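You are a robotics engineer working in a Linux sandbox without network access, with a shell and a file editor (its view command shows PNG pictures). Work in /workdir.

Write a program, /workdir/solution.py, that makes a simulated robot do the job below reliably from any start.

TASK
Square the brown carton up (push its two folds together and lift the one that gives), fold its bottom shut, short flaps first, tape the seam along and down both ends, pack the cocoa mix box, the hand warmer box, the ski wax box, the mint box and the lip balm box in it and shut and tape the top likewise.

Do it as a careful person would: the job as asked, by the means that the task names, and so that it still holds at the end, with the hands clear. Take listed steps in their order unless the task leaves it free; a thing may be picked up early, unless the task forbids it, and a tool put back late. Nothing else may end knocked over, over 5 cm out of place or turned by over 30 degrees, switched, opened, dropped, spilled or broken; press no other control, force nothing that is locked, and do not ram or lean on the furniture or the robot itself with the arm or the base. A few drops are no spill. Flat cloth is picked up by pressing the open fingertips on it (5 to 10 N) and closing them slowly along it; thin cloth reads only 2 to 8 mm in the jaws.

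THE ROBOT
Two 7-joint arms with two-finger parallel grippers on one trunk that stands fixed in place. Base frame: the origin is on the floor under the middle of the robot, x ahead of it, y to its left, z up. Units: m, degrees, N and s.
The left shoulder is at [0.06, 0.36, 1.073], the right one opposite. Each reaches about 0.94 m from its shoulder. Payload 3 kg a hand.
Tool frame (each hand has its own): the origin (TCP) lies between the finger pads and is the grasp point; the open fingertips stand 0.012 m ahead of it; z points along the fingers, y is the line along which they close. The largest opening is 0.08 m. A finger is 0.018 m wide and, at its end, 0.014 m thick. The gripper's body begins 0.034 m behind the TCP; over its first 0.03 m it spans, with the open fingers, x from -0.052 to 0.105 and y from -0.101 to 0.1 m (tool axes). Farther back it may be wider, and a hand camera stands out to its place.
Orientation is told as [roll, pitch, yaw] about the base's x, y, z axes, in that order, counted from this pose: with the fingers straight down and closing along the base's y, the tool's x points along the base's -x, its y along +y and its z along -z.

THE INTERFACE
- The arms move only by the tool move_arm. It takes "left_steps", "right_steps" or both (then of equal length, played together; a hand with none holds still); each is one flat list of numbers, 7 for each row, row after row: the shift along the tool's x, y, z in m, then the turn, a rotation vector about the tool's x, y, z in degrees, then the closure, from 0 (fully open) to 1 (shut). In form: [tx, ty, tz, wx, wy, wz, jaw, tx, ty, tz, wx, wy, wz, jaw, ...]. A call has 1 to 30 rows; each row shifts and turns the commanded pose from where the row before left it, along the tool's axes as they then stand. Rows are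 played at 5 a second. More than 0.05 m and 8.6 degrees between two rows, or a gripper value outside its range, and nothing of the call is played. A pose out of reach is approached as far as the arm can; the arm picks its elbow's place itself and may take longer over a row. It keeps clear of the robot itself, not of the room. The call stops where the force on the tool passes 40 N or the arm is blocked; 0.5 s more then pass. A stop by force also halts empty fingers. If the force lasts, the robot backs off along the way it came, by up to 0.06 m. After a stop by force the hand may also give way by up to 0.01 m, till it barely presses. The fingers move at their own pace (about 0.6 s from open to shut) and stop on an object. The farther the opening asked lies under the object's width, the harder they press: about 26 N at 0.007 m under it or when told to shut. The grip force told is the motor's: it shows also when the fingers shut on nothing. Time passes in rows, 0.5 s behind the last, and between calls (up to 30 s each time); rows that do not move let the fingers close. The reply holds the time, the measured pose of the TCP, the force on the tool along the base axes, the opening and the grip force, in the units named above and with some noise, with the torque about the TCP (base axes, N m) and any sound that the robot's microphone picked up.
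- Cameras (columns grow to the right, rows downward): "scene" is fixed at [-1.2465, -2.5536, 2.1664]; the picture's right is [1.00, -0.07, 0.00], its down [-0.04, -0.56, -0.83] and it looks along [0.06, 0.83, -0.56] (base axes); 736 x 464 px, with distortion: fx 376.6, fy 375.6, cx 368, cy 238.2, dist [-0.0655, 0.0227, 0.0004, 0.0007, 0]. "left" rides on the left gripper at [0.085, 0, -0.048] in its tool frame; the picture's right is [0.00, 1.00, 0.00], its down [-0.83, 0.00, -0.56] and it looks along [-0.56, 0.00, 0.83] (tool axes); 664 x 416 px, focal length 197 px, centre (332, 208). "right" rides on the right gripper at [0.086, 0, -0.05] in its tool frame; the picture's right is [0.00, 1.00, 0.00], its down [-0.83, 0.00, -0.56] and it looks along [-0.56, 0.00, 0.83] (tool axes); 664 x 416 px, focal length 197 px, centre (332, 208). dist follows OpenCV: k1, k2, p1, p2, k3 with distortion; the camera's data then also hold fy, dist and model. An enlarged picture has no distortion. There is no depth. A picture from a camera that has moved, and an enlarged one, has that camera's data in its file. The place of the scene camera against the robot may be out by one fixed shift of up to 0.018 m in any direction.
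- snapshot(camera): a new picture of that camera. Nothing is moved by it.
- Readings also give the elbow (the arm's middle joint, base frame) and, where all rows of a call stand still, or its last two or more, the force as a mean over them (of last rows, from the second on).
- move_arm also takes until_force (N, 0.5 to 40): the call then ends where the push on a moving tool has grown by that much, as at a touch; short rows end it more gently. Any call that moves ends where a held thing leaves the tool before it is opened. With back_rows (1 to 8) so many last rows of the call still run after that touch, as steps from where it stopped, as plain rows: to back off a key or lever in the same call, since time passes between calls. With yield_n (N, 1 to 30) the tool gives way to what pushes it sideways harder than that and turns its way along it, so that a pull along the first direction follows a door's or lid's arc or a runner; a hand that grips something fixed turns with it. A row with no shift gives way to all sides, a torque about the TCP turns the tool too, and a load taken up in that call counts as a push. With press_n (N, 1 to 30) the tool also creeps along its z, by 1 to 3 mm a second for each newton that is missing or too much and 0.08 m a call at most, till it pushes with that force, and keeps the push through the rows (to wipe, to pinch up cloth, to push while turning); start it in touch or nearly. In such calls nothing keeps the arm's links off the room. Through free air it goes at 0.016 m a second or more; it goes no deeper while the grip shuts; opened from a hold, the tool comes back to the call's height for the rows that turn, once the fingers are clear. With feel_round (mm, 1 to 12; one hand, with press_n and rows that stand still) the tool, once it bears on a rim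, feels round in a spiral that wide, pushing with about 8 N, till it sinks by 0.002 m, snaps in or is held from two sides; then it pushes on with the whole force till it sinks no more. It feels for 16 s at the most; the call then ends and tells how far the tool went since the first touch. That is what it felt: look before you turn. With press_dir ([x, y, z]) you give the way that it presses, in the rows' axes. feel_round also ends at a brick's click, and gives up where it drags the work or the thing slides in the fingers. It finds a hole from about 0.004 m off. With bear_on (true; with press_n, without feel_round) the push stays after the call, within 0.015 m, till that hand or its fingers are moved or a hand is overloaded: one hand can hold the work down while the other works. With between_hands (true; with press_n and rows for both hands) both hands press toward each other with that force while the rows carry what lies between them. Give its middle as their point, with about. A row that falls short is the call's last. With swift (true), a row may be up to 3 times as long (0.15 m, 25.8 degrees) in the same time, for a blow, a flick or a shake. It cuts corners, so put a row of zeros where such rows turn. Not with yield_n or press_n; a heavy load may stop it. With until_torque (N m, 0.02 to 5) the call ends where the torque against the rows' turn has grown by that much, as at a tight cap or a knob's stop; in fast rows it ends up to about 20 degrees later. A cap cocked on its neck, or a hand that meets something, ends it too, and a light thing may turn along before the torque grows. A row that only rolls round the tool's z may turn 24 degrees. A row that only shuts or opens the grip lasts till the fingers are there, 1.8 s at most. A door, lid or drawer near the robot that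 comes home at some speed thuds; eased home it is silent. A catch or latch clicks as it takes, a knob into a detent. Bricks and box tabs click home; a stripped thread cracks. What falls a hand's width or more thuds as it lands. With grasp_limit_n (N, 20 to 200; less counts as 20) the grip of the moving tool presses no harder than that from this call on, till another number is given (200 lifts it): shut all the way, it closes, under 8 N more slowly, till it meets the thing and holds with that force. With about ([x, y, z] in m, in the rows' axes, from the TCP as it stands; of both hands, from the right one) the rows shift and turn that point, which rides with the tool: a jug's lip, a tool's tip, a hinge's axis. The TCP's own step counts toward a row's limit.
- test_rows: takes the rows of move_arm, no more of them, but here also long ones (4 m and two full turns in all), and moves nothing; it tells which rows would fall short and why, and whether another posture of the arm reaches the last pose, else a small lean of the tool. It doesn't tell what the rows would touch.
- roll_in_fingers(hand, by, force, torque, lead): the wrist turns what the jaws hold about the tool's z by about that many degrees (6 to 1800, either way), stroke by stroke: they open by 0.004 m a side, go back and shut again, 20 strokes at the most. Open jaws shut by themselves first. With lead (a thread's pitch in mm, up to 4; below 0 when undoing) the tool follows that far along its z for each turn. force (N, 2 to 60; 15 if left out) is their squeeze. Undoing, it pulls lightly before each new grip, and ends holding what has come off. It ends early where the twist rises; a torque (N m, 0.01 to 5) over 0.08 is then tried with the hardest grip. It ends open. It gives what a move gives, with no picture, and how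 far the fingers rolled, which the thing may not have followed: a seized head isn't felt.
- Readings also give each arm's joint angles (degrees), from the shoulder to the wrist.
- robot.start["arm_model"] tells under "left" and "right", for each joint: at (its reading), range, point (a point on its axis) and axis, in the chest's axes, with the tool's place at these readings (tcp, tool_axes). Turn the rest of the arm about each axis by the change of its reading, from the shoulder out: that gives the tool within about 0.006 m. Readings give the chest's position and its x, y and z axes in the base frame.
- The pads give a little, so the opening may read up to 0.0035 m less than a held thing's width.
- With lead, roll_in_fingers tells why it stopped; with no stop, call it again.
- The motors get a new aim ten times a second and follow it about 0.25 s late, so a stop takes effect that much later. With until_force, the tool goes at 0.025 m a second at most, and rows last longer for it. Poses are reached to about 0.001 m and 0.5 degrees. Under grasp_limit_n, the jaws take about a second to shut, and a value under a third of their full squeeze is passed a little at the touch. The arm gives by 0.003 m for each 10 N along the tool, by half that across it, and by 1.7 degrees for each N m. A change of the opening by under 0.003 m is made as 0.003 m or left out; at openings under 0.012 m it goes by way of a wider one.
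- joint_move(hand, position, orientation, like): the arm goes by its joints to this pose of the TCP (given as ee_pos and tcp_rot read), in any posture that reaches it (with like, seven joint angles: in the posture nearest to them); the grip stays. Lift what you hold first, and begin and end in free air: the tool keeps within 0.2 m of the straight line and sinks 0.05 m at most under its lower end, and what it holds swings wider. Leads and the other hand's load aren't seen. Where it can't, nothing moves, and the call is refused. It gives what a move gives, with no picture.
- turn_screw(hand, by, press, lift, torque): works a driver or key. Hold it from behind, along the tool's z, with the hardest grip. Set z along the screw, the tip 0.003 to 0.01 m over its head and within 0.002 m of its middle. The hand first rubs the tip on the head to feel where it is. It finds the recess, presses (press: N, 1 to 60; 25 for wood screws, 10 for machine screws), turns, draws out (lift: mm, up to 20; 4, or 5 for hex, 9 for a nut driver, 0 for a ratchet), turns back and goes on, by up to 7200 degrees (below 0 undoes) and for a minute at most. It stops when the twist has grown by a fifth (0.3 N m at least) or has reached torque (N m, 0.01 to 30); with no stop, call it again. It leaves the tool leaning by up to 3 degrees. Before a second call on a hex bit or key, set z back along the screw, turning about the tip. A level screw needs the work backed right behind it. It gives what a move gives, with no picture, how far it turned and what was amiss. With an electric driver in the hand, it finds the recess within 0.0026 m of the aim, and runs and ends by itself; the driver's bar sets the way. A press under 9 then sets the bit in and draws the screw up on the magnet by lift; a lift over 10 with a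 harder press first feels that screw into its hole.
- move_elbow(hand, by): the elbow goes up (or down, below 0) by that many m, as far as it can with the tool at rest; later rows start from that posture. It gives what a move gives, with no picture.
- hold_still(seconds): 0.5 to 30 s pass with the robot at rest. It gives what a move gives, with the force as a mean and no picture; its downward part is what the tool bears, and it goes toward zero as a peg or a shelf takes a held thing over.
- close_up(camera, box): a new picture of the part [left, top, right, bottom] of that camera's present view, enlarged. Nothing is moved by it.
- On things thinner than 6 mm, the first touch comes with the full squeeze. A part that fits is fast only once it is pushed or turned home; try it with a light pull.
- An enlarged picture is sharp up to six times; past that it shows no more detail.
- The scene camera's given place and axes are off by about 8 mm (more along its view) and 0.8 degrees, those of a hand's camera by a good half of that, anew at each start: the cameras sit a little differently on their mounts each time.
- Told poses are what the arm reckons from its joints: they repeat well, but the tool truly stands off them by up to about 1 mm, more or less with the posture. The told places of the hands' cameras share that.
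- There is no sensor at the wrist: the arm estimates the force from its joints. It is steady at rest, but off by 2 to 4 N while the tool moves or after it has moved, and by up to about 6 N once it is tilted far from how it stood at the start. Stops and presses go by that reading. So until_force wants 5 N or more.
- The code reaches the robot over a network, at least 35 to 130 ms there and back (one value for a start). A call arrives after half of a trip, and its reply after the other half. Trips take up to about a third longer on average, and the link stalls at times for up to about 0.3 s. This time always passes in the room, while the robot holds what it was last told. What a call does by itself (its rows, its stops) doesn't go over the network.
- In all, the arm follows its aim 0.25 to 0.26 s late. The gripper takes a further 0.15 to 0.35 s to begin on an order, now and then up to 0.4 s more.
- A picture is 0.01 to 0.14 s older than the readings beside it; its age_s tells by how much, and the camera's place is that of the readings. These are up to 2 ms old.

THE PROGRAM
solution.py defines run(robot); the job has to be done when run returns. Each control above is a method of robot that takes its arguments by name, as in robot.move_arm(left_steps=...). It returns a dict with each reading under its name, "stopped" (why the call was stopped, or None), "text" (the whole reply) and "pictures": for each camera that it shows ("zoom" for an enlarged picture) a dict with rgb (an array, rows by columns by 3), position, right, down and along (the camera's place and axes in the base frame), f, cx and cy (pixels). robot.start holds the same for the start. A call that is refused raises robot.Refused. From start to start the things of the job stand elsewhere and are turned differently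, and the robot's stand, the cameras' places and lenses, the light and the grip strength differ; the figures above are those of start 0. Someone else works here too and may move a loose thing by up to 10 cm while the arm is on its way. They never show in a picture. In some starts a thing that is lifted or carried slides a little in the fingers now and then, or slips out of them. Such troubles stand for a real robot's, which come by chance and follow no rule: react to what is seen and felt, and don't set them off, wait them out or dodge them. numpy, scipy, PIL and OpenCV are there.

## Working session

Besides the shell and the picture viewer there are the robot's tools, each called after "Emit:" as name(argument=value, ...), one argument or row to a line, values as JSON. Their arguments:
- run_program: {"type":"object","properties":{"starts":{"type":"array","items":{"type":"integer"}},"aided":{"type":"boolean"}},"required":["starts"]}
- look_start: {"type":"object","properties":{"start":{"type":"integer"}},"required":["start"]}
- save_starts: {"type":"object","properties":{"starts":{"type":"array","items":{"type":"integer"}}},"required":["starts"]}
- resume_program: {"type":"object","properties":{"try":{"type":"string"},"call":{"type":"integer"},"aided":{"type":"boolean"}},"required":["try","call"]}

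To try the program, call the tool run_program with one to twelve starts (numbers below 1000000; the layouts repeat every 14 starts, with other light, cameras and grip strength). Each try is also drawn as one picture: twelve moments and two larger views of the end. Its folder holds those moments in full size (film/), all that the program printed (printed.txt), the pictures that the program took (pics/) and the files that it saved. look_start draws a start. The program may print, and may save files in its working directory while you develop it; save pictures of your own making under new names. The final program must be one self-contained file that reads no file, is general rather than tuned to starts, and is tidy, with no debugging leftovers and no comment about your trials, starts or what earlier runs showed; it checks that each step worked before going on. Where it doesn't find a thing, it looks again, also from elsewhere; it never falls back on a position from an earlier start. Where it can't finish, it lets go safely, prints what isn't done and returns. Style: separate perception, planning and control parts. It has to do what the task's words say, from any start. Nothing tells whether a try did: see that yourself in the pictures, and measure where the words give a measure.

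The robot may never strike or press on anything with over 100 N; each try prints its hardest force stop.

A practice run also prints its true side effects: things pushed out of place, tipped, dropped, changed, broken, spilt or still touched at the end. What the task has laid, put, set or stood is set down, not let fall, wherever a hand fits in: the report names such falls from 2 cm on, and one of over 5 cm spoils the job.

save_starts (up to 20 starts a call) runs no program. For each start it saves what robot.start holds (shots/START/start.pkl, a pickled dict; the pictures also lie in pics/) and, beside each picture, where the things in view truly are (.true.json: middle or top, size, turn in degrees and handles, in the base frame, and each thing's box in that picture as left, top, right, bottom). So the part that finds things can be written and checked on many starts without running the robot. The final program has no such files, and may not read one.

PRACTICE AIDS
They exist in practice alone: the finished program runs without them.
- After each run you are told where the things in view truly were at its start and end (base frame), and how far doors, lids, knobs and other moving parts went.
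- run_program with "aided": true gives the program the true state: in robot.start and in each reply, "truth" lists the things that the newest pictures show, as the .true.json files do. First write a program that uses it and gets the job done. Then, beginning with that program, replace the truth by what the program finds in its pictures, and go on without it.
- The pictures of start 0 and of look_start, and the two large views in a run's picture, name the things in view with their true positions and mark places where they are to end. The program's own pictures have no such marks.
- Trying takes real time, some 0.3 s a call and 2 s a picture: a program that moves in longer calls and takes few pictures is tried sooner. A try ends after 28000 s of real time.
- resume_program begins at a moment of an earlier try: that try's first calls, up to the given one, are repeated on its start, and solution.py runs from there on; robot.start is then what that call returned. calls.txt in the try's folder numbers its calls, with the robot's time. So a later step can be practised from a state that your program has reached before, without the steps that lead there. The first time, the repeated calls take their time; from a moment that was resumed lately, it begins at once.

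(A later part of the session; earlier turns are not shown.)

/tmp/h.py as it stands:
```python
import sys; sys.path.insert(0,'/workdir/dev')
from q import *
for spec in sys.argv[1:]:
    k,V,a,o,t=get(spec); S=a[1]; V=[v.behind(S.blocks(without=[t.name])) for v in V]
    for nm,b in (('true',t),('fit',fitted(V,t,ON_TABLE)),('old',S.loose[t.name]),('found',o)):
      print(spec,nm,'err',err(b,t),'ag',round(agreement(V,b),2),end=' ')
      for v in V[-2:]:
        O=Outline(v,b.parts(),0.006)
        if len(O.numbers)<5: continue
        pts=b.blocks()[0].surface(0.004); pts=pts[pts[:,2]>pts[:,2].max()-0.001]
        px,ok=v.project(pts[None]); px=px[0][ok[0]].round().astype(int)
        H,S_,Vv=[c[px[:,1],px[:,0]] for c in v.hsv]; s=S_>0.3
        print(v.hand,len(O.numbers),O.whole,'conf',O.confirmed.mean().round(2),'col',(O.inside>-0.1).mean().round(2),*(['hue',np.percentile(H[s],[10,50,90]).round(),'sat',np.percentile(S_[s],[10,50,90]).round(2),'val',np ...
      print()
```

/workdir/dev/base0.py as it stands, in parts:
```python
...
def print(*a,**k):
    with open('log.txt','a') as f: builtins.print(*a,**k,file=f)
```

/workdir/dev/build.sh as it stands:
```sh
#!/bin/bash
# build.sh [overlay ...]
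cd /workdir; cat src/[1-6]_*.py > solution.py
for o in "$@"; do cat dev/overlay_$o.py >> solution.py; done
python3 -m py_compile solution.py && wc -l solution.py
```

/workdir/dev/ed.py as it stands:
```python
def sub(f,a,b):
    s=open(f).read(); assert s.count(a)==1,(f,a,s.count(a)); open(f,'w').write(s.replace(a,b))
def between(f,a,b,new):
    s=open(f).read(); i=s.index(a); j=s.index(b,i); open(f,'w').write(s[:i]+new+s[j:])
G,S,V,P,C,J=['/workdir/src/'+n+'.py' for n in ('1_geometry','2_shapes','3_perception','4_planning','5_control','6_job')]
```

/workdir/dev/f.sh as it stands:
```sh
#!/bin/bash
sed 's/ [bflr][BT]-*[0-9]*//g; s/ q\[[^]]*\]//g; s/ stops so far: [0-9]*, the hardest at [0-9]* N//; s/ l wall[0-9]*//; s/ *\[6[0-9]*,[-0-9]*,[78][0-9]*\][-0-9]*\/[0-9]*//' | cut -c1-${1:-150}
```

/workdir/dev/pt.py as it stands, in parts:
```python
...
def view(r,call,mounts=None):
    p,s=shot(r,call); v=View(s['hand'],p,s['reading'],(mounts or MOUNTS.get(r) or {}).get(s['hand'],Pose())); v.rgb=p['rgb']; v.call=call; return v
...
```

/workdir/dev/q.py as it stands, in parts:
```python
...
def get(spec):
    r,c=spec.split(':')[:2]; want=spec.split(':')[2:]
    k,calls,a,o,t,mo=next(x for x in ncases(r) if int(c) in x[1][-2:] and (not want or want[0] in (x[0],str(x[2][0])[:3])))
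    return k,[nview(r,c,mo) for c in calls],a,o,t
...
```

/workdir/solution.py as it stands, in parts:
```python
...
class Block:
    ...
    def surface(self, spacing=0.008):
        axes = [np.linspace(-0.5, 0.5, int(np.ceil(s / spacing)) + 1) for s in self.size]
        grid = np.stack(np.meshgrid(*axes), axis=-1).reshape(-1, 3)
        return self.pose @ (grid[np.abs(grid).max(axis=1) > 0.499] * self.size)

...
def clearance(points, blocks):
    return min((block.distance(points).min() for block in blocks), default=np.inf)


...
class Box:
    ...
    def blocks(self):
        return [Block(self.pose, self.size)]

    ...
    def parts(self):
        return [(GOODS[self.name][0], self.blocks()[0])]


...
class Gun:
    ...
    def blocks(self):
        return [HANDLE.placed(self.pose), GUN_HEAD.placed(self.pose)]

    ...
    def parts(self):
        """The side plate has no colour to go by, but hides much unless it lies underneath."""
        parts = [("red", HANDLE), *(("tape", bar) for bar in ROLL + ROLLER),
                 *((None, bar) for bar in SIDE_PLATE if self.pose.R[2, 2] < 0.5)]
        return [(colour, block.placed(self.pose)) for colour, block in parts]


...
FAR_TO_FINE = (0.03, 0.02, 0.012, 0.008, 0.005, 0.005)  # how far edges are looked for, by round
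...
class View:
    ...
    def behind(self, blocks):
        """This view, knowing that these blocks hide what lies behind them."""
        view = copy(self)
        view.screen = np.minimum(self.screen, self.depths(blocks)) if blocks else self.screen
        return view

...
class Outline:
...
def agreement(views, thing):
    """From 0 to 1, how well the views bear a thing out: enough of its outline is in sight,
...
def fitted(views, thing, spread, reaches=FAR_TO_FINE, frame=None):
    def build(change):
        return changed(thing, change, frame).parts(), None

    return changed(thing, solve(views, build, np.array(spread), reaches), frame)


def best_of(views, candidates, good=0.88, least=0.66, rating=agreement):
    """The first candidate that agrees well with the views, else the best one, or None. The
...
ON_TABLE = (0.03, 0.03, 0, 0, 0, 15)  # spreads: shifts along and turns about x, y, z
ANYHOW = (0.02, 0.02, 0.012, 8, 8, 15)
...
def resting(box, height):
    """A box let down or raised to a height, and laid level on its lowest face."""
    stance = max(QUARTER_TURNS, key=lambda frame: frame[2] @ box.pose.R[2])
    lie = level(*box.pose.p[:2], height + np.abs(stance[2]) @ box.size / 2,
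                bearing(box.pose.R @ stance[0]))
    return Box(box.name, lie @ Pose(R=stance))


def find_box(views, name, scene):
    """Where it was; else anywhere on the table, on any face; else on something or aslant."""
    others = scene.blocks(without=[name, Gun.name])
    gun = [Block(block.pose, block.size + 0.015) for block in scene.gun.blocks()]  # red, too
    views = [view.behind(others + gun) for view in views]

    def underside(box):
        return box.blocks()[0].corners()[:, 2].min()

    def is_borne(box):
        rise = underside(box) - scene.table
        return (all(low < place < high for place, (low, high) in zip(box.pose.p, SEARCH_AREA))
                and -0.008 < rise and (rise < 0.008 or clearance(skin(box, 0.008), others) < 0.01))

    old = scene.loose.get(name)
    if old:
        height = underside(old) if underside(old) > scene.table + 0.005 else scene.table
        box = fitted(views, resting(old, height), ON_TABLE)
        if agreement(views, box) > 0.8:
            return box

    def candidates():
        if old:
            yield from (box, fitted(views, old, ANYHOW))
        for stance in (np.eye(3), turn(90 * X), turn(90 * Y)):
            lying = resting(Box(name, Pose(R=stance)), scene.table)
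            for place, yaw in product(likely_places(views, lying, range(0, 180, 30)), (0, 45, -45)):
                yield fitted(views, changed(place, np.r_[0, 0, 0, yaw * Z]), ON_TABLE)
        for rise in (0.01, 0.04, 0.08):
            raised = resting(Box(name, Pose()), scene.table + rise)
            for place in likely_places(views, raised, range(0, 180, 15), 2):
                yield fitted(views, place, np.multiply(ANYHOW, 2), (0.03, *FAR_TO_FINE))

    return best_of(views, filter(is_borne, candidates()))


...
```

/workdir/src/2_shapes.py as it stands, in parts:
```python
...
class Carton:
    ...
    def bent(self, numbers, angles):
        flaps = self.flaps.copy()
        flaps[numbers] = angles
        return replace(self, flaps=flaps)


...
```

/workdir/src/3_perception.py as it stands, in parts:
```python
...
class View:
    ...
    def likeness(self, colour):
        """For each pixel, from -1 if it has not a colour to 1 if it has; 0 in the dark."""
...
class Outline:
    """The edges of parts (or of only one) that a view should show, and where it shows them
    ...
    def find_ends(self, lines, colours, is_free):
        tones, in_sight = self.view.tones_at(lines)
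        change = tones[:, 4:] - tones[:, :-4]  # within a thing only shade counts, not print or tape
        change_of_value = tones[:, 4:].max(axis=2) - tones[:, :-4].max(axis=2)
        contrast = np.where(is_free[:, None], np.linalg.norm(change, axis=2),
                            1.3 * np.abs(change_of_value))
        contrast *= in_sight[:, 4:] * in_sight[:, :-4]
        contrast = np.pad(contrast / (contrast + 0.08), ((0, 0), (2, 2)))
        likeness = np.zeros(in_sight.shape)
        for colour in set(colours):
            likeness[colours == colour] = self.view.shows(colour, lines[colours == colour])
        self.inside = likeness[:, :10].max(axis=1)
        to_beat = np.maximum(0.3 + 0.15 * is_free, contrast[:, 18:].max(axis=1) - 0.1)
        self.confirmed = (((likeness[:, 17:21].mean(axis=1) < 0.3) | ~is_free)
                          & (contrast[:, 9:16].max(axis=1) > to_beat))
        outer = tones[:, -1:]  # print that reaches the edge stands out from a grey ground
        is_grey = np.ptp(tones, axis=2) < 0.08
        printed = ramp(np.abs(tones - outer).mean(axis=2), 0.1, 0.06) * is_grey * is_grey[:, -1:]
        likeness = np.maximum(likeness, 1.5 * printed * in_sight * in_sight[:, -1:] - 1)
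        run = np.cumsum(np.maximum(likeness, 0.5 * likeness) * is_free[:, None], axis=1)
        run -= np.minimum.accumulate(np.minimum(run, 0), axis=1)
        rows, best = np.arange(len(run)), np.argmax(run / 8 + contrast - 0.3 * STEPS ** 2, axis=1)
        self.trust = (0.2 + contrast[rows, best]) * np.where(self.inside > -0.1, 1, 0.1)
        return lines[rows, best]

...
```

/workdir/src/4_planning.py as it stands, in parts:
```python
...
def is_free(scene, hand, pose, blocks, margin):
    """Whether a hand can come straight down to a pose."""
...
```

View /workdir/v/a.png

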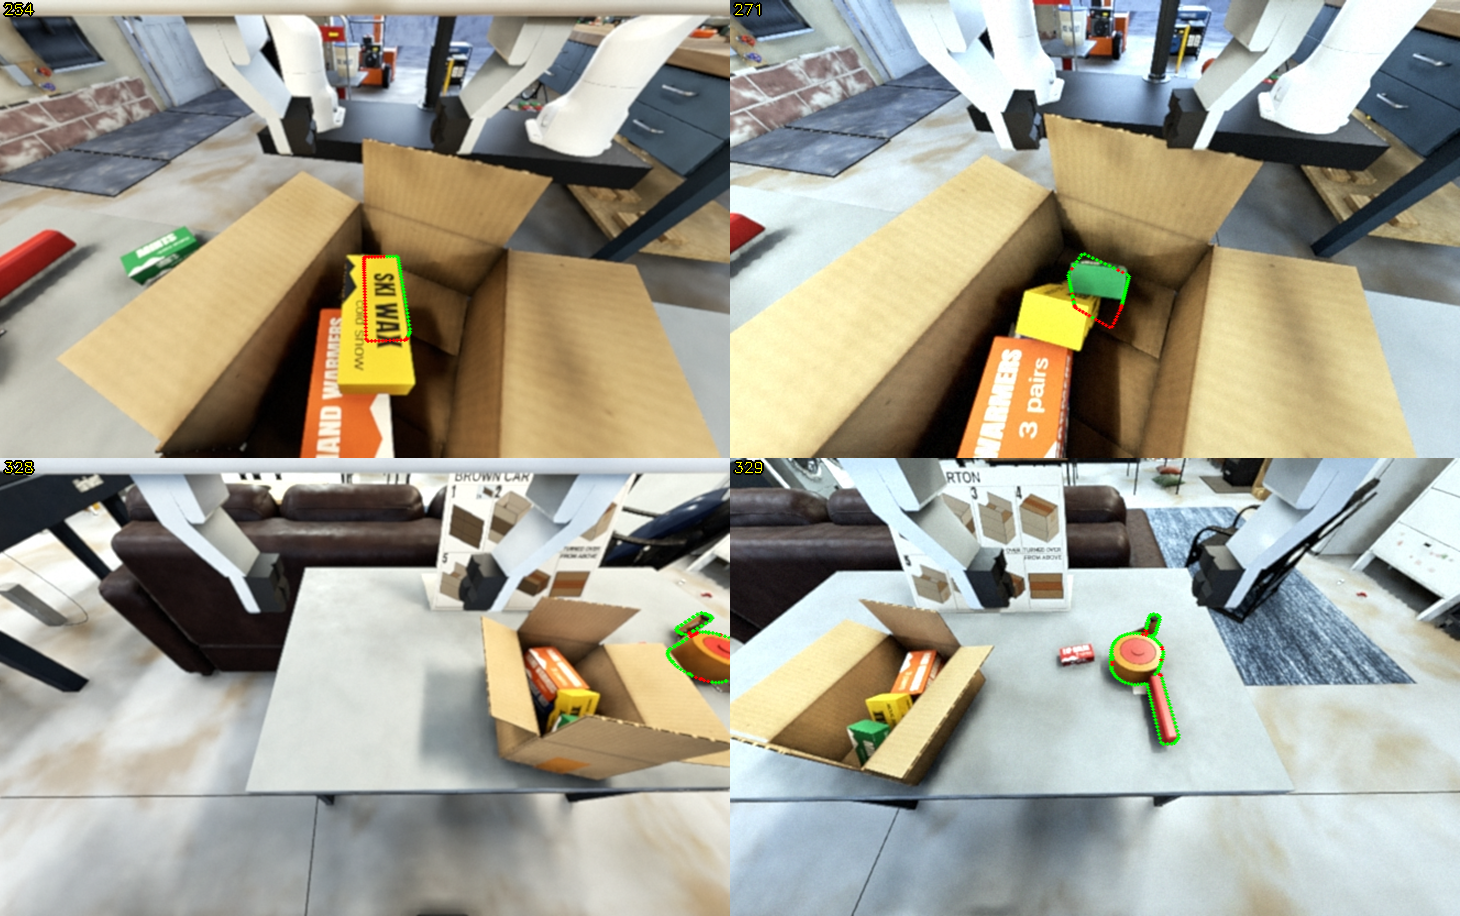

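```bash
cd /workdir; cp -r src bak/src_16a; cat > /tmp/e.py <<'E'
import sys; sys.path.insert(0,'/workdir/dev')
from ed import *
sub(V,'''        change = tones[:, 4:] - tones[:, :-4]  # within a thing only shade counts, not print or tape
        change_of_value = tones[:, 4:].max(axis=2) - tones[:, :-4].max(axis=2)
        contrast = np.where(is_free[:, None], np.linalg.norm(change, axis=2),
                            1.3 * np.abs(change_of_value))
''','''        shade = tones.max(axis=2)  # within a thing only this counts, not print or tape
        contrast = np.where(is_free[:, None], np.linalg.norm(tones[:, 4:] - tones[:, :-4], axis=2),
                            1.3 * np.abs(shade[:, 4:] - shade[:, :-4]))
''')
sub(V,'''        self.confirmed = (((likeness[:, 17:21].mean(axis=1) < 0.3) | ~is_free)
''','''        is_card = ((colours == "orange")  # card looks orange too where it lies in deep shade
                   & (shade[:, 17:21].mean(axis=1) < 0.72 * shade[:, :10].max(axis=1)))
        self.confirmed = (((likeness[:, 17:21].mean(axis=1) < 0.3) | is_card | ~is_free)
''')
E
python3 /tmp/e.py; dev/build.sh log check; python3 /tmp/h.py 86_1046:238 86_1046:254 86_1046:271 86_1046:329:lip; cd dev; SC=1.1 python3 q.py 86_1046:329:lip
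```

```text
2553 solution.py
86_1046:238 true err 0.0,0.0,0.0 yaw0.0 ag 0.98 left 79 94 conf 1.0 col 0.87 hue [14. 16. 19.] sat [0.45 0.78 0.84] val [0.68 0.96 0.98]
86_1046:238 fit err -12.1,-3.7,0.0 yaw-2.4 ag 0.66 left 94 94 conf 0.67 col 0.87 hue [13. 16. 22.] sat [0.47 0.76 0.89] val [0.24 0.96 0.98]
86_1046:238 old err 0.4,0.6,6.8 yaw-0.2 ag 0.97 left 94 94 conf 0.99 col 0.89 hue [14. 16. 20.] sat [0.52 0.79 0.87] val [0.41 0.96 0.98]
86_1046:238 found err -5.8,10.0,-43.6 yaw85.2 ag 0.76 left 44 94 conf 0.8 col 0.98 hue [12. 18. 28.] sat [0.78 0.87 0.97] val [0.06 0.14 0.44]
86_1046:254 true err 0.0,0.0,0.0 yaw0.0 ag 0.94 left 82 82 conf 0.96 col 0.98 hue [42. 44. 50.] sat [0.62 0.74 0.8 ] val [0.36 0.9  0.97]
86_1046:254 fit err -1.3,1.7,0.0 yaw-1.2 ag 0.92 left 82 82 conf 0.94 col 1.0 hue [42. 44. 50.] sat [0.64 0.74 0.79] val [0.38 0.92 0.97]
86_1046:254 old err -7.1,-3.2,-29.1 yaw-0.2 ag 0.39 left 73 82 conf 0.4 col 0.96 hue [43. 44. 50.] sat [0.63 0.74 0.78] val [0.35 0.94 0.97]
86_1046:254 found err -59.2,5.5,-77.6 yaw0.9 ag 0.73 left 35 82 conf 0.77 col 1.0 hue [43. 45. 51.] sat [0.68 0.76 0.8 ] val [0.37 0.86 0.95]
86_1046:271 true err 0.0,0.0,0.0 yaw0.0 ag 0.12 right 62 74 conf 0.27 col 0.32 hue [33. 35. 36.] sat [0.51 0.56 0.64] val [0.21 0.38 0.48]
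86_1046:271 fit err 14.8,0.2,0.0 yaw4.7 ag 0.22 right 65 74 conf 0.38 col 0.43 hue [32. 34. 36.] sat [0.58 0.64 0.68] val [0.11 0.2  0.23]
86_1046:271 old err 16.9,0.6,-7.6 yaw7.8 ag 0.1 right 68 74 conf 0.24 col 0.31 hue [ 21.  55. 136.] sat [0.55 0.63 0.9 ] val [0.09 0.56 0.92]
86_1046:271 found err 15.9,0.7,-7.6 yaw-4.0 ag 0.83 right 46 74 conf 0.87 col 0.87 hue [ 62. 135. 136.] sat [0.53 0.58 0.61] val [0.17 0.68 0.74]
86_1046:329:lip true err 0.0,0.0,0.0 yaw0.0 ag 0.81 right 66 66 conf 0.97 col 0.64 hue [2. 3. 4.] sat [0.34 0.45 0.59] val [0.79 0.94 1.02]
86_1046:329:lip fit err -17.3,-0.5,0.0 yaw-4.0 ag 0.34 right 66 66 conf 0.5 col 0.52 hue [  1.   3. 356.] sat [0.33 0.46 0.63] val [0.33 0.92 1.02]
86_1046:329:lip old err 0.6,-0.4,-0.6 yaw0.3 ag 0.78 right 66 66 conf 0.95 col 0.62 hue [1. 3. 4.] sat [0.34 0.46 0.59] val [0.8  0.94 1.02]
86_1046:329:lip found err -133.9,-148.8,25.9 yaw78.0 ag 0.81 right 51 66 conf 0.84 col 0.88 hue [3. 4. 5.] sat [0.45 0.51 0.8 ] val [0.47 0.96 1.04]
86_1046:329:lip box now [ 686. -506.  777.] vs run 0.0,0.0,0.0 yaw0.0 vs true -133.9,-148.8,25.9 yaw78.0 ag 0.6 0.9s
```

View /workdir/v/a.png

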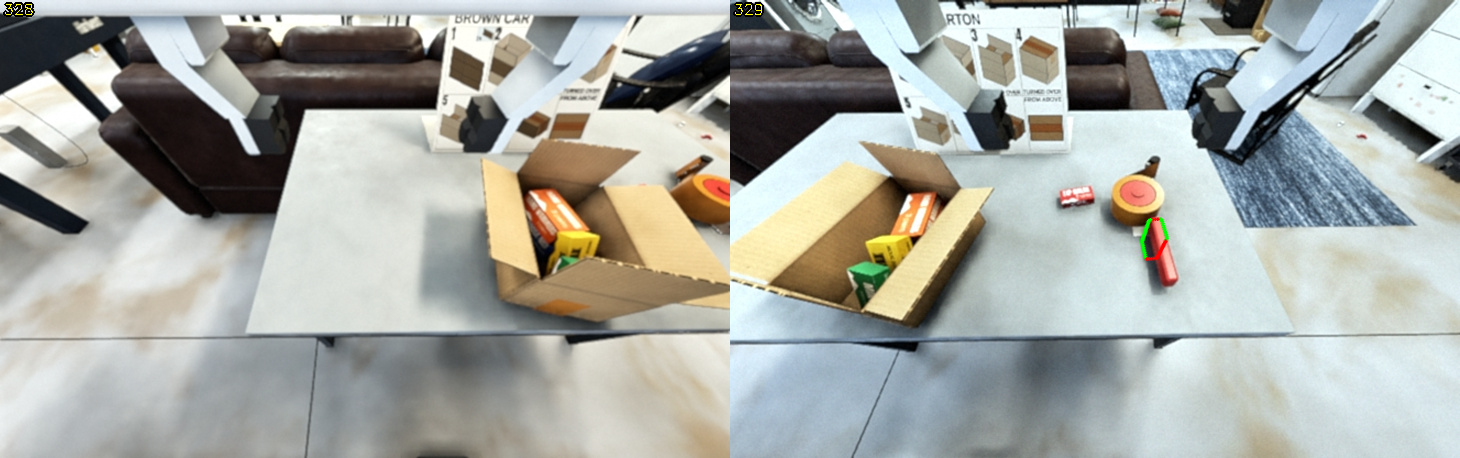

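```bash
cd /workdir; cat > /tmp/e.py <<'E'
import sys; sys.path.insert(0,'/workdir/dev')
from ed import *
sub(V,'''    old = scene.loose.get(name)
    if old:
        height = underside(old) if underside(old) > scene.table + 0.005 else scene.table
        box = fitted(views, resting(old, height), ON_TABLE)
        if agreement(views, box) > 0.8:
            return box

    def candidates():
        if old:
            yield from (box, fitted(views, old, ANYHOW))
''','''    def rating(views, box):
        return agreement(views, box) - 0.15 * (clearance(taken, box.blocks()) < -0.008)

    old, nearby = scene.loose.get(name), []
    for reaches in (FAR_TO_FINE, FAR_TO_FINE[3:]) if old else ():
        height = underside(old) if underside(old) > scene.table + 0.005 else scene.table
        nearby.append(fitted(views, resting(old, height), ON_TABLE, reaches))

    def candidates():
        if old:
            yield from (*nearby, fitted(views, old, ANYHOW))
''')
sub(V,'''    return best_of(views, filter(is_borne, candidates()))
''','''    return (best_of(views, nearby, least=0.8)
            or best_of(views, filter(is_borne, candidates()), rating=rating))
''')
sub(V,'''    views = [view.behind(others + gun) for view in views]
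''','''    views = [view.behind(others + gun) for view in views]
    taken = np.vstack([block.surface() for block in others + [b for _, b in scene.gun.parts()]])
''')
E
cd dev; R="86_1046 86_1022 86_1028 86_1005 86_1057 86_1059 86_1044 82_30 75_15 75_16 75_18 75_19 75_20 76_17 70_13 70_14 70_21 70_23 70_26"; cd ..; cp solution.py /tmp/sol_a.py; cd dev; timeout 500 python3 r.py box $R > /tmp/ra.txt 2>&1; cd ..; python3 /tmp/e.py; dev/build.sh log check; cd dev; timeout 500 python3 r.py box $R > /tmp/rb.txt 2>&1; tail -1 /tmp/ra.txt; tail -1 /tmp/rb.txt; wc -l /tmp/r[ab].txt; head -50 /tmp/rb.txt
```

```text
2556 solution.py
451 cases 19 off 62s ag [0.   0.   0.   0.   0.   0.67 0.69 0.7  0.73 0.73 0.74 0.77]
451 cases 17 off 66s ag [0.   0.   0.   0.   0.   0.67 0.69 0.7  0.73 0.73 0.74 0.77]
  21 /tmp/ra.txt
  19 /tmp/rb.txt
  40 total
86_1046 [221] 1 box 0.7,1.8,4.8 yaw-0.7 ag0.98 0.1s False
86_1046 [238] 1 box 1.0,-1.0,6.8 yaw-0.6 ag0.97 0.0s False
86_1046 [254] 1 box -59.2,5.5,-77.6 yaw0.9 ag0.73 0.7s False
86_1046 [271] 1 box 15.9,0.7,-7.6 yaw-4.0 ag0.83 0.6s False
86_1046 [296] 1 box 0.7,7.3,0.6 yaw-0.2 ag0.96 0.0s False
86_1046 [331] 1 box NONE None 0.6s None
86_1046 [355] 1 box 52.7,31.9,-80.6 yaw-2.4 ag0.77 0.6s False
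86_1022 [11, 12] 8 box -1.3,2.0,3.3 yaw-4.3 ag0.91 0.3s False
86_1057 [234, 235] 2 box NONE None 0.9s None
86_1057 [254, 255] 2 box NONE None 1.2s None
86_1057 [335] 1 box -4.4,0.2,-0.9 yaw-0.7 ag0.97 0.0s False
86_1059 [300] 1 box -3.7,-2.1,-0.4 yaw0.0 ag0.95 0.0s False
75_15 [11, 12] 8 box 0.5,-0.6,-2.7 yaw0.1 ag0.85 4.1s False
75_16 [285] 1 box -4.0,0.8,-0.4 yaw0.3 ag0.97 0.0s False
75_19 [278] 1 box -5.0,-2.1,0.0 yaw-0.2 ag0.96 0.0s False
70_23 [304] 1 box -4.6,-0.7,0.0 yaw0.5 ag0.90 0.0s False
70_26 [11, 12] 8 box NONE None 3.7s None
70_26 [14, 15] 2 box NONE None 1.3s None
451 cases 17 off 66s ag [0.   0.   0.   0.   0.   0.67 0.69 0.7  0.73 0.73 0.74 0.77]
```

```bash
cd /workdir; diff /tmp/ra.txt /tmp/rb.txt | grep '^<' | cut -c1-80 | head -12; grep -n "Trying\|NONE\|None" runs/086_start1057/printed.txt | dev/f.sh 160 | head -20; grep -n "Trying" -B7 runs/086_start1057/printed.txt | dev/f.sh 170 | head -40
```

```text
< 86_1046 [221] 1 box 0.7,1.8,4.8 yaw-0.7 ag0.98 0.0s False
< 86_1046 [254] 1 box -59.2,5.5,-77.6 yaw0.9 ag0.73 0.6s False
< 86_1046 [271] 1 box 15.9,0.7,-7.6 yaw-4.0 ag0.83 0.5s False
< 86_1046 [328, 329] 2 box -133.9,-148.8,25.9 yaw78.0 ag0.81 1.0s False
< 86_1046 [331] 1 box NONE None 0.5s None
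< 86_1022 [11, 12] 8 box -1.3,2.0,3.3 yaw-4.3 ag0.91 0.4s False
< 86_1057 [234, 235] 2 box NONE None 1.0s None
< 86_1057 [254, 255] 2 box NONE None 1.0s None
< 75_15 [11, 12] 8 box 0.5,-0.6,-2.7 yaw0.1 ag0.85 4.3s False
< 75_18 [292] 1 box -2.7,0.1,10.9 yaw-0.6 ag0.98 0.0s False
< 70_26 [11, 12] 8 box NONE None 3.6s None
< 451 cases 19 off 62s ag [0.   0.   0.   0.   0.   0.67 0.69 0.7  0.73 0.73 0.7
1:Trying to spread the long top flaps: the long flaps have not stayed spread.
2:Trying to spread the long top flaps: the long flaps have not stayed spread.
3:Trying to spread the long top flaps: the long flaps have not stayed spread.
1:Trying to spread the long top flaps: the long flaps have not stayed spread.
2:Trying to spread the long top flaps: the long flaps have not stayed spread.
3:Trying to spread the long top flaps: the long flaps have not stayed spread.
```

```bash
cd /workdir; grep -n "def spreading" -B22 -A26 src/4_planning.py
```

```text
271-
272-
273-def short_hinge(side):
274-    return np.array([side * (INNER_LENGTH + CARD) / 2, 0, SHORT_HINGE]), -side * X
275-
276-
277-def on_flap(hinge, angle, radius, orientation, gap, face=1, finger=0):
278-    """The pose in which the fingers (or just one, by its side) bear on a flap at a radius
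279-    from its hinge: on its outer face, or with face -1 on its inner one."""
280-    point, inward = hinge
281-    along = Z * cos(angle) + inward * sin(angle)
282-    normal = face * (Z * sin(angle) - inward * cos(angle))
283-    points = finger_points(gap)
284-    if finger:
285-        points = points[points[:, 1] * finger > 0]
286-    tip = points[points[:, 2] > TIP - 1e-4].mean(axis=0)
287-    points = (points - tip) @ orientation.T
288-    sunk = (points[radius + points @ along < FLAP] @ normal).min()
289-    return Pose(point + radius * along + (CARD / 2 - sunk) * normal - orientation @ tip,
290-                orientation, gap)
291-
292-
293:def spreading(carton):
294-    """Each hand straddles a long flap and bends it outward, to make room for the hands."""
295-    keys = [(0, 30, 0.055), (-15, 30, 0.055), (-30, 30, 0.055), (-45, 25, 0.052), (-60, 20, 0.05),
296-            (-75, 10, 0.045), (-90, 0, 0.04), (-105, 0, 0.04), (-120, 0, 0.04), (-130, 0, 0.04)]
297-    paths = {}
298-    for (hand, side), now in zip(SIDE.items(), carton.flaps[LONG_FLAPS]):
299-        def at(angle, lean, radius):
300-            return on_flap(long_hinge(side), angle, radius, tool(roll=-side * lean), FULL_GAP,
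301-                           face=-1, finger=-side)
302-        way = [at(*key) for key in keys]
303-        entry = way[0] + -side * (0.008 + FLAP * sin(max(now, 0))) * Y
304-        paths[hand] = [entry + (0, 0.02 * side, 0.08), entry + 0.05 * Z, entry, *way,
305-                       way[-1] + 0.12 * Z]
306-    return placed(carton.middle, paths)
307-
308-
309-def folding_short(carton):
310-    """The left hand, leaning back under the right arm, folds the near short flap, and the
311-    right hand the far one."""
312-    keys = [(0, 0.055), (15, 0.055), (30, 0.055), (45, 0.052), (60, 0.048), (75, 0.04),
313-            (90, 0.036), (108, 0.036)]
314-    paths = {}
315-    for hand, end, pitch, now in (("left", -1, 41, carton.flaps[NEAR]),
316-                                  ("right", 1, 0, carton.flaps[FAR])):
317-        way = [on_flap(short_hinge(end), angle, radius, tool(pitch=pitch), 0.02)
318-               for angle, radius in keys]
319-        entry = way[0] + end * (0.012 - FLAP * sin(min(now, 0))) * X
```

```bash
cd /workdir; ls runs/086_start1057 | grep -v "^s[0-9]" | head; cat dev/sum.sh; grep -n "spread the long top" -A14 runs/086_start1057/log.txt | dev/f.sh 190 | head -70
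```

```text
calls.txt
dev.pkl
film
film.png
log.txt
pics
printed.txt
solution.py
#!/bin/bash
# digest of runs: sum.sh 061
for d in /workdir/runs/$1_*/; do echo "## $d"; grep "TROUBLE\|OFF\|NOTFOUND\|MOVED\|out of reach\|^END\|stopped in\|thud\|Error" $d/log.txt | grep -v "as much as was asked" | grep -v "see \(held\|gun\).*tape gun.* ag0.[7-9][0-9] \(moved[^ ]* \)\?OFF" | grep -v "see box \[11, 12\]" | grep -v "see carton.*lying.*MOVED 0.0[01]. [0-3] *$" | sed 's/approached as far as the arm can//; s/(1 is at the shoulder)//' | cut -c1-${2:-210} | head -${3:-16}; done
219:== spread the long top flaps (call 218, t 517.2)
220-  219 t520.1 approach>travel l[691,49,964]F[2,-2,1]w80.1 r[631,-169,964]F[-1,-2,0]w80.1
221-   see there [220, 221]: True  
222-  222 t521.5 approach_carton>approach l[690,49,964]F[2,-3,1]w80.1 r[631,-169,965]F[0,-2,0]w80.1
223-  223 t528.1 attempt>spread l[706,102,853]F[2,3,9]w79.6 r[618,-219,852]F[-2,-5,7]w79.6
224-  224 t529.3 attempt>spread l[705,99,838]F[3,3,8]w79.4 r[620,-214,836]F[-2,-4,4]w79.4
225-  225 t540.0 spread>wait
226-  226 t541.8 attempt>spread l[703,95,953]F[2,-2,0]w80.1 r[618,-213,953]F[-1,1,-1]w80.1
227-  227 t544.0 search>travel l[613,119,1089]F[2,-1,-1]w80.1 r[569,-218,1090]F[0,0,0]w80.1
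228-   see carton [228, 229]: standing[661,-58,739] yaw-15.3 skew1.6 [-14,-73,-2,0,90,90,90,90] ag0.78 OFF[-2,2,0]0 fl56  
229:TROUBLE spread the long top flaps the long flaps have not stayed spread
230-== recover (call 229)
231-  230 t546.4 search>travel l[614,120,1089]F[2,-2,-1]w80.1 r[569,-218,1088]F[-1,-1,1]w80.1
232-   see carton [231, 232]: standing[660,-58,739] yaw-15.3 skew1.8 [-15,-73,-2,0,90,90,90,90] ag0.78 OFF[-2,2,0]-0 fl55  
233-  233 t550.2 park>travel l[560,280,1078]F[2,-1,0]w80.1 r[560,-400,1079]F[-2,0,0]w80.1
234-   see gun [234, 235]: tape gun[875,-554,768] yaw-11.6 tilt0 ag0.87  
235-   see box [234, 235]: cocoa mix box[811,281,757] yaw77.9 tilt0 ag0.70  
236-   see box [234, 235]: hand warmer box[692,295,757] yaw25.4 tilt0 ag0.98 MOVED 0.056 178  
237-   see box [234, 235]: ski wax box[689,200,753] yaw-178.1 tilt0 ag0.92  
238-   see box [234, 235]: None  NOTFOUND mint box
239-  236 t555.2 search>travel l[614,120,1090]F[2,-2,-1]w80.1 r[569,-217,1088]F[0,-1,1]w80.1
240-   see box [237, 238]: mint box[613,-350,751] yaw179.9 tilt0 ag0.73  
241-   see box [234, 235]: lip balm box[817,-275,750] yaw-90.6 tilt0 ag0.97  
242:== spread the long top flaps (call 238, t 555.2)
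243-  239 t559.0 approach>travel l[690,53,962]F[2,-2,0]w80.1 r[631,-169,963]F[-1,-1,-1]w80.1
244-   see there [240, 241]: True  
245-  242 t560.3 approach_carton>approach l[690,53,964]F[2,-2,1]w80.1 r[630,-169,964]F[0,-1,-1]w80.1
246-  243 t567.0 attempt>spread l[704,101,846]F[2,-2,6]w79.9 r[618,-216,845]F[-1,-2,4]w79.9
247-  244 t568.0 attempt>spread l[703,97,837]F[2,1,7]w79.9 r[619,-212,837]F[-3,-4,4]w79.9
248-  245 t578.7 spread>wait
249-  246 t580.5 attempt>spread l[702,96,953]F[2,-1,-1]w80.1 r[618,-212,954]F[0,1,-1]w80.1
250-  247 t582.7 search>travel l[614,118,1089]F[1,-2,1]w80.1 r[570,-218,1089]F[0,0,-1]w80.1
251-   see carton [248, 249]: standing[660,-60,739] yaw-15.0 skew1.8 [-15,-75,-2,0,90,90,90,90] ag0.77 OFF[-3,2,0]0 fl57  
252:TROUBLE spread the long top flaps the long flaps have not stayed spread
253-== recover (call 249)
254-  250 t585.3 search>travel l[613,118,1089]F[0,-2,1]w80.1 r[568,-220,1089]F[0,0,0]w80.1
255-   see carton [251, 252]: standing[660,-59,739] yaw-15.0 skew1.5 [-15,-75,-2,1,90,90,90,90] ag0.77 OFF[-3,2,0]0 fl57  
256-  253 t589.0 park>travel l[560,280,1080]F[2,-1,1]w80.1 r[560,-400,1079]F[0,0,-1]w80.1
257-   see gun [254, 255]: tape gun[874,-554,768] yaw-11.5 tilt0 ag0.86  
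258-   see box [254, 255]: cocoa mix box[810,281,757] yaw78.0 tilt0 ag0.69  
259-   see box [254, 255]: hand warmer box[692,295,757] yaw25.0 tilt0 ag0.98  
260-   see box [254, 255]: ski wax box[689,200,753] yaw-178.4 tilt0 ag0.88  
261-   see box [254, 255]: None  NOTFOUND mint box
262-  256 t594.0 search>travel l[613,118,1089]F[1,0,0]w80.1 r[569,-218,1089]F[-1,0,-2]w80.1
263-   see box [257, 258]: mint box[614,-350,751] yaw179.5 tilt0 ag0.77  
264-   see box [254, 255]: lip balm box[815,-275,750] yaw-89.5 tilt0 ag0.96  
265-  259 t597.8 park>travel r[560,-401,1079]F[-1,-1,1]w80.1
266-  260 t599.8 unwind>unwind r[560,-401,1079]F[-1,1,0]w80.1
267:== spread the long top flaps (call 260, t 599.8)
268-  261 t602.5 approach>travel l[690,52,964]F[2,-1,-2]w80.1 r[630,-170,963]F[1,0,-1]w80.1
269-   see there [262, 263]: True  
270-  264 t603.8 approach_carton>approach l[690,52,964]F[1,-1,-1]w80.1 r[630,-171,964]F[1,0,-1]w80.1
271-  265 t610.4 attempt>spread l[703,100,845]F[1,-2,4]w79.9 r[617,-218,845]F[-2,-2,3]w79.9
272-  266 t611.5 attempt>spread l[702,96,836]F[0,-2,8]w79.9 r[618,-214,836]F[-2,-1,6]w79.9
273-  267 t622.1 spread>wait
274-  268 t624.0 attempt>spread l[702,95,954]F[2,-2,1]w80.1 r[618,-214,954]F[0,-1,-1]w80.1
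275-  269 t626.2 search>travel l[612,119,1089]F[1,-2,1]w80.1 r[569,-218,1089]F[-1,0,-1]w80.1
276-   see carton [270, 271]: standing[660,-59,739] yaw-15.0 skew1.8 [-15,-75,-1,0,90,90,90,90] ag0.75 OFF[-3,1,0]0 fl59  
277:TROUBLE spread the long top flaps the long flaps have not stayed spread
278-== recover (call 271)
279-  272 t628.6 search>travel l[613,119,1089]F[1,-2,0]w80.1 r[569,-219,1089]F[-1,0,-1]w80.1
280-   see carton [273, 274]: standing[660,-59,739] yaw-15.0 skew1.7 [-15,-75,-2,0,90,90,90,90] ag0.76 OFF[-2,2,0]0 fl59  
281-  275 t632.3 park>travel l[559,279,1078]F[2,-2,0]w80.1 r[561,-400,1079]F[0,-1,-2]w80.1
282-   see gun [276, 277]: tape gun[875,-554,768] yaw-11.6 tilt0 ag0.86  
283-   see box [276, 277]: cocoa mix box[810,281,757] yaw77.5 tilt0 ag0.74  
284-   see box [276, 277]: hand warmer box[692,295,757] yaw25.3 tilt0 ag0.98  
285-   see box [276, 277]: ski wax box[689,200,753] yaw-177.7 tilt0 ag0.90  
286-   see box [276, 277]: mint box[613,-350,751] yaw180.0 tilt0 ag0.67  
287-   see box [276, 277]: lip balm box[817,-275,750] yaw-92.0 tilt0 ag0.97  
288-  278 t637.1 unwind>unwind l[559,279,1078]F[2,-1,0]w80.1
```

```bash
cd /workdir/dev; SC=1.1 python3 q.py 86_1057:229 86_1057:235:coc
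```

```text
86_1057:229 carton now [661. -58. 739.] vs run 0.0,0.0,0.0 yaw0.0 skew0.0 fl[0, 0, 0, 0] vs true -2.3,1.6,0.0 yaw0.1 skew-0.2 fl[56, 0, -1, 0] ag 0.78 0.7s
86_1057:235:coc box now [811. 281. 757.] vs run 0.0,0.0,0.0 yaw0.0 vs true -2.3,-1.0,-0.9 yaw0.9 ag 0.33 1.1s
```

View /workdir/v/a.png

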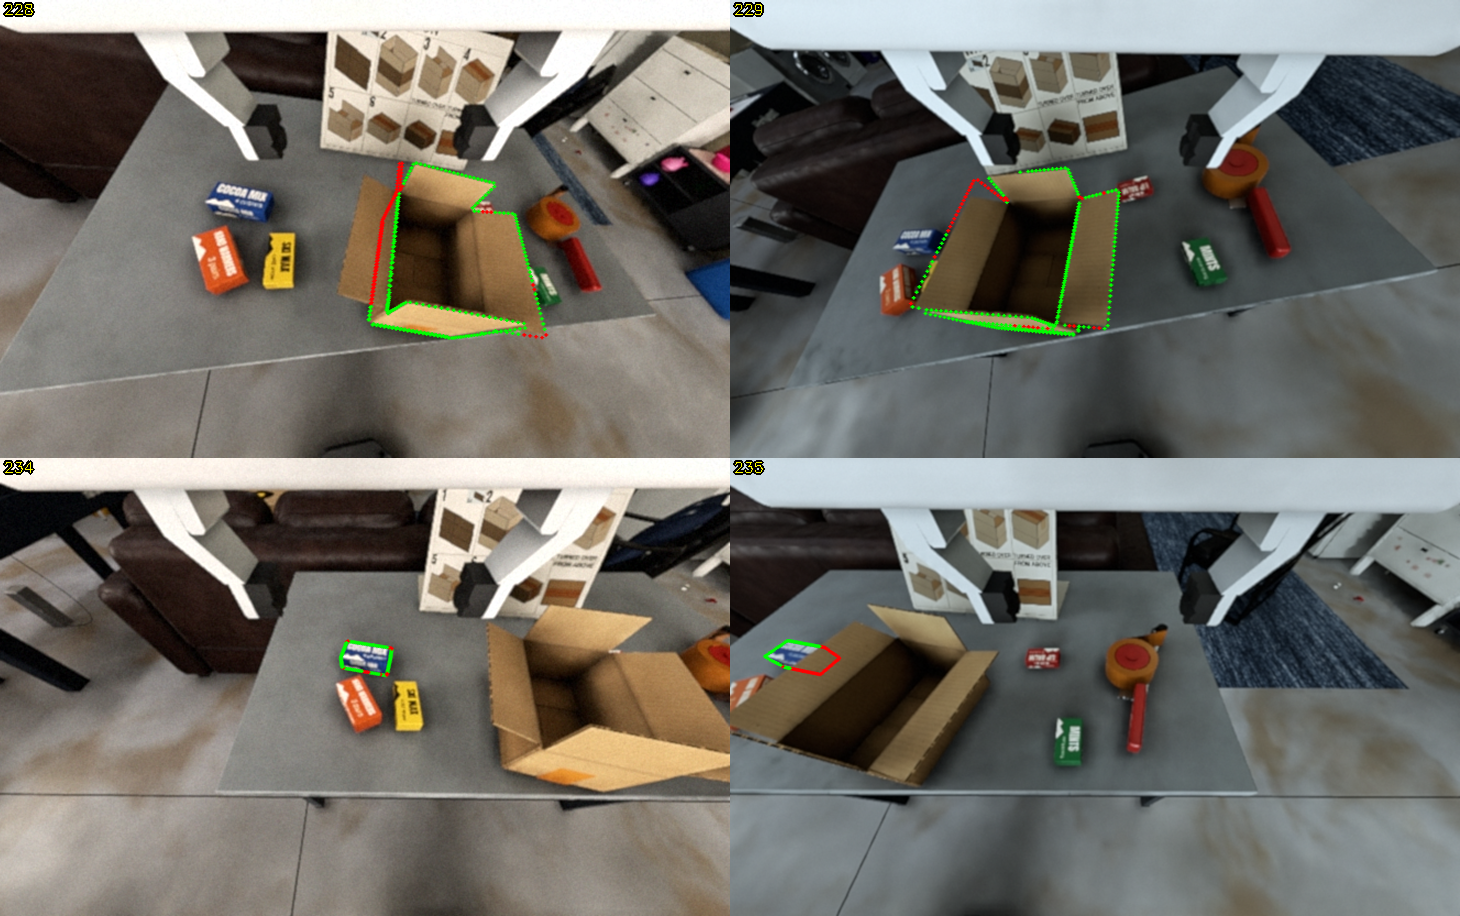

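```bash
cd /workdir; python3 /tmp/h.py 86_1057:235:min 2>&1 | head -3; cat > /tmp/g.py <<'E'
import sys; sys.path.insert(0,'/workdir/dev')
from q import *
k,V,a,o,t=get(sys.argv[1]); S=a[0]; V=[v.behind(S.blocks(without=['carton'])) for v in V]; n=int(sys.argv[2])
for ang in (-78,-75,-72,-69,-66,-18,-15,-12):
    b=o.bent([n],ang); print(ang,end=' ')
    for v in V:
        O=Outline(v,b.parts(),0.006,only=4+n); print(v.hand,len(O.numbers),'conf',O.confirmed.sum(),'ins',(O.inside>0.5).sum(),'sup',np.where(O.confirmed*(O.inside>0.5),1,-1.5).sum(),end=' | ')
    print(round(agreement(V,b),2))
ims=[]
for v in V:
    L=v.likeness('brown'); ims.append(np.uint8(np.repeat(((L+1)*127)[::-1,::-1,None],3,2)))
cv2.imwrite('/workdir/v/b.png',np.hstack(ims))
E
python3 /tmp/g.py 86_1057:229 0
```

```text
86_1057:235:min true err 0.0,0.0,0.0 yaw0.0 ag 0.49 right 74 74 conf 0.5 col 0.86 hue [132. 136. 138.] sat [0.34 0.57 0.71] val [0.23 0.31 0.41]
86_1057:235:min fit err -0.8,0.7,0.0 yaw0.3 ag 0.51 right 74 74 conf 0.53 col 0.85 hue [132. 137. 138.] sat [0.37 0.56 0.71] val [0.25 0.31 0.4 ]
86_1057:235:min old err -0.6,0.5,-0.9 yaw0.0 ag 0.49 right 74 74 conf 0.5 col 0.86 hue [133. 137. 138.] sat [0.38 0.58 0.71] val [0.25 0.31 0.39]
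-78 left 78 conf 34 ins 75 sup -32.0 | right 41 conf 6 ins 40 sup -49.0 | 0.82
-75 left 78 conf 34 ins 75 sup -32.0 | right 42 conf 18 ins 41 sup -20.5 | 0.84
-72 left 78 conf 38 ins 77 sup -22.0 | right 42 conf 20 ins 42 sup -13.0 | 0.85
-69 left 78 conf 45 ins 78 sup -4.5 | right 42 conf 23 ins 42 sup -5.5 | 0.86
-66 left 78 conf 43 ins 77 sup -9.5 | right 42 conf 25 ins 41 sup -0.5 | 0.86
-18 left 77 conf 33 ins 59 sup -33.0 | right 43 conf 16 ins 21 sup -27.0 | 0.75
-15 left 79 conf 59 ins 61 sup 29.0 | right 43 conf 16 ins 29 sup -27.0 | 0.78
-12 left 51 conf 29 ins 33 sup -9.0 | right 42 conf 19 ins 29 sup -15.5 | 0.77
```

View /workdir/v/b.png

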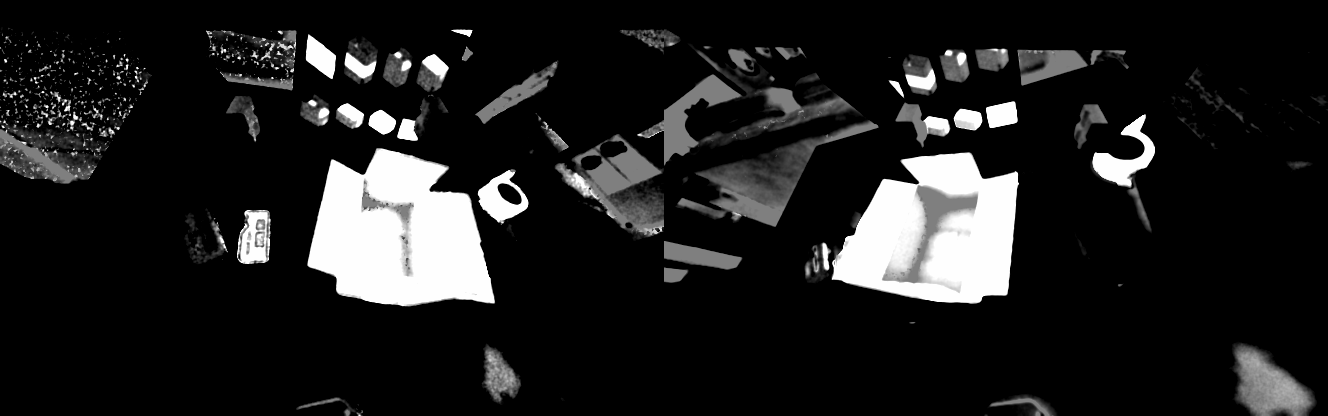

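```bash
cd /workdir; head -20 dev/pt.py; cp solution.py /tmp/sol_b.py; cat > /tmp/e.py <<'E'
import sys; sys.path.insert(0,'/workdir/dev')
from ed import *
between(V,'''        to_beat = np.maximum(0.3 + 0.15 * is_free''','''        outer = tones[:, -1:]''','''        within, beyond = likeness[:, 4:8].mean(axis=1), likeness[:, 17:21].mean(axis=1)
        to_beat = np.maximum(0.3 + 0.15 * is_free, contrast[:, 18:].max(axis=1) - 0.1)
        is_edge = (contrast[:, 9:16].max(axis=1) > to_beat) | (within - beyond > 1.5)
        is_card = ((colours == "orange")  # card looks orange too where it lies in deep shade
                   & (shade[:, 17:21].mean(axis=1) < 0.72 * shade[:, :10].max(axis=1)))
        self.confirmed = is_edge & ((beyond < 0.3) | is_card | ~is_free)
''')
E
python3 /tmp/e.py; grep -n "within, beyond" -B3 -A10 src/3_perception.py; dev/build.sh log check;  python3 /tmp/g.py 86_1057:229 0;  python3 /tmp/h.py 86_1057:235:min 2>&1 | head -3
```

```text
# perception test helpers
from pv import *
import time
m=load(); globals().update({k:v for k,v in m.__dict__.items() if not k.startswith('__')})
MOUNTS={r:{h:Pose(*p) for h,p in v.items()} for r,v in pickle.load(open('/workdir/dev/mounts.pkl','rb')).items()}
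def view(r,call,mounts=None):
    p,s=shot(r,call); v=View(s['hand'],p,s['reading'],(mounts or MOUNTS.get(r) or {}).get(s['hand'],Pose())); v.rgb=p['rgb']; v.call=call; return v
def cases(r):
    for k,v,a,o,t in dev(r)['cases']: yield k,unplain(m,v),unplain(m,a),unplain(m,o),t
def err(a,b,period=180):
    if a is None: return 'NONE'
    d=(a.pose.p-b.pose.p)*1000; s=f"{d[0]:.1f},{d[1]:.1f},{d[2]:.1f} yaw{nearest(a.pose.yaw-b.pose.yaw,0,period):.1f}"
    if isinstance(a,Carton): s+=f" skew{a.skew-b.skew:.1f} fl{np.round(a.flaps-b.flaps)[:4].astype(int).tolist()}"
    return s
def draw(v,things,reach=0.007,sc=1.5,blind=True):
    im=cv2.resize(v.rgb[:,:,::-1],None,fx=sc,fy=sc,interpolation=cv2.INTER_CUBIC)
    if blind:
        k=cv2.resize(v.screen,im.shape[1::-1],interpolation=cv2.INTER_NEAREST)<8; im[k]=im[k]*0.7+np.array([76,0,76])
    for t in things:
        if t is None: continue
166-        for colour in set(colours):
167-            likeness[colours == colour] = self.view.shows(colour, lines[colours == colour])
168-        self.inside = likeness[:, :10].max(axis=1)
169:        within, beyond = likeness[:, 4:8].mean(axis=1), likeness[:, 17:21].mean(axis=1)
170-        to_beat = np.maximum(0.3 + 0.15 * is_free, contrast[:, 18:].max(axis=1) - 0.1)
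171-        is_edge = (contrast[:, 9:16].max(axis=1) > to_beat) | (within - beyond > 1.5)
172-        is_card = ((colours == "orange")  # card looks orange too where it lies in deep shade
173-                   & (shade[:, 17:21].mean(axis=1) < 0.72 * shade[:, :10].max(axis=1)))
174-        self.confirmed = is_edge & ((beyond < 0.3) | is_card | ~is_free)
175-        outer = tones[:, -1:]  # print that reaches the edge stands out from a grey ground
176-        is_grey = np.ptp(tones, axis=2) < 0.08
177-        printed = ramp(np.abs(tones - outer).mean(axis=2), 0.1, 0.06) * is_grey * is_grey[:, -1:]
178-        likeness = np.maximum(likeness, 1.5 * printed * in_sight * in_sight[:, -1:] - 1)
179-        run = np.cumsum(np.maximum(likeness, 0.5 * likeness) * is_free[:, None], axis=1)
2557 solution.py
-78 left 78 conf 37 ins 75 sup -24.5 | right 41 conf 19 ins 40 sup -16.5 | 0.87
-75 left 78 conf 46 ins 75 sup -2.0 | right 42 conf 32 ins 41 sup 14.5 | 0.9
-72 left 78 conf 71 ins 77 sup 60.5 | right 42 conf 34 ins 42 sup 22.0 | 0.95
-69 left 78 conf 74 ins 78 sup 68.0 | right 42 conf 35 ins 42 sup 24.5 | 0.95
-66 left 78 conf 72 ins 77 sup 63.0 | right 42 conf 31 ins 41 sup 14.5 | 0.94
-18 left 77 conf 33 ins 59 sup -33.0 | right 43 conf 17 ins 21 sup -24.5 | 0.77
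-15 left 79 conf 59 ins 61 sup 29.0 | right 43 conf 17 ins 29 sup -24.5 | 0.81
-12 left 51 conf 29 ins 33 sup -9.0 | right 42 conf 20 ins 29 sup -13.0 | 0.79
86_1057:235:min true err 0.0,0.0,0.0 yaw0.0 ag 0.97 right 74 74 conf 1.0 col 0.86 hue [132. 136. 138.] sat [0.34 0.57 0.71] val [0.23 0.31 0.41]
86_1057:235:min fit err -0.8,0.7,0.0 yaw0.3 ag 0.97 right 74 74 conf 1.0 col 0.85 hue [132. 137. 138.] sat [0.37 0.56 0.71] val [0.25 0.31 0.4 ]
86_1057:235:min old err -0.6,0.5,-0.9 yaw0.0 ag 0.97 right 74 74 conf 1.0 col 0.86 hue [133. 137. 138.] sat [0.38 0.58 0.71] val [0.25 0.31 0.39]
```

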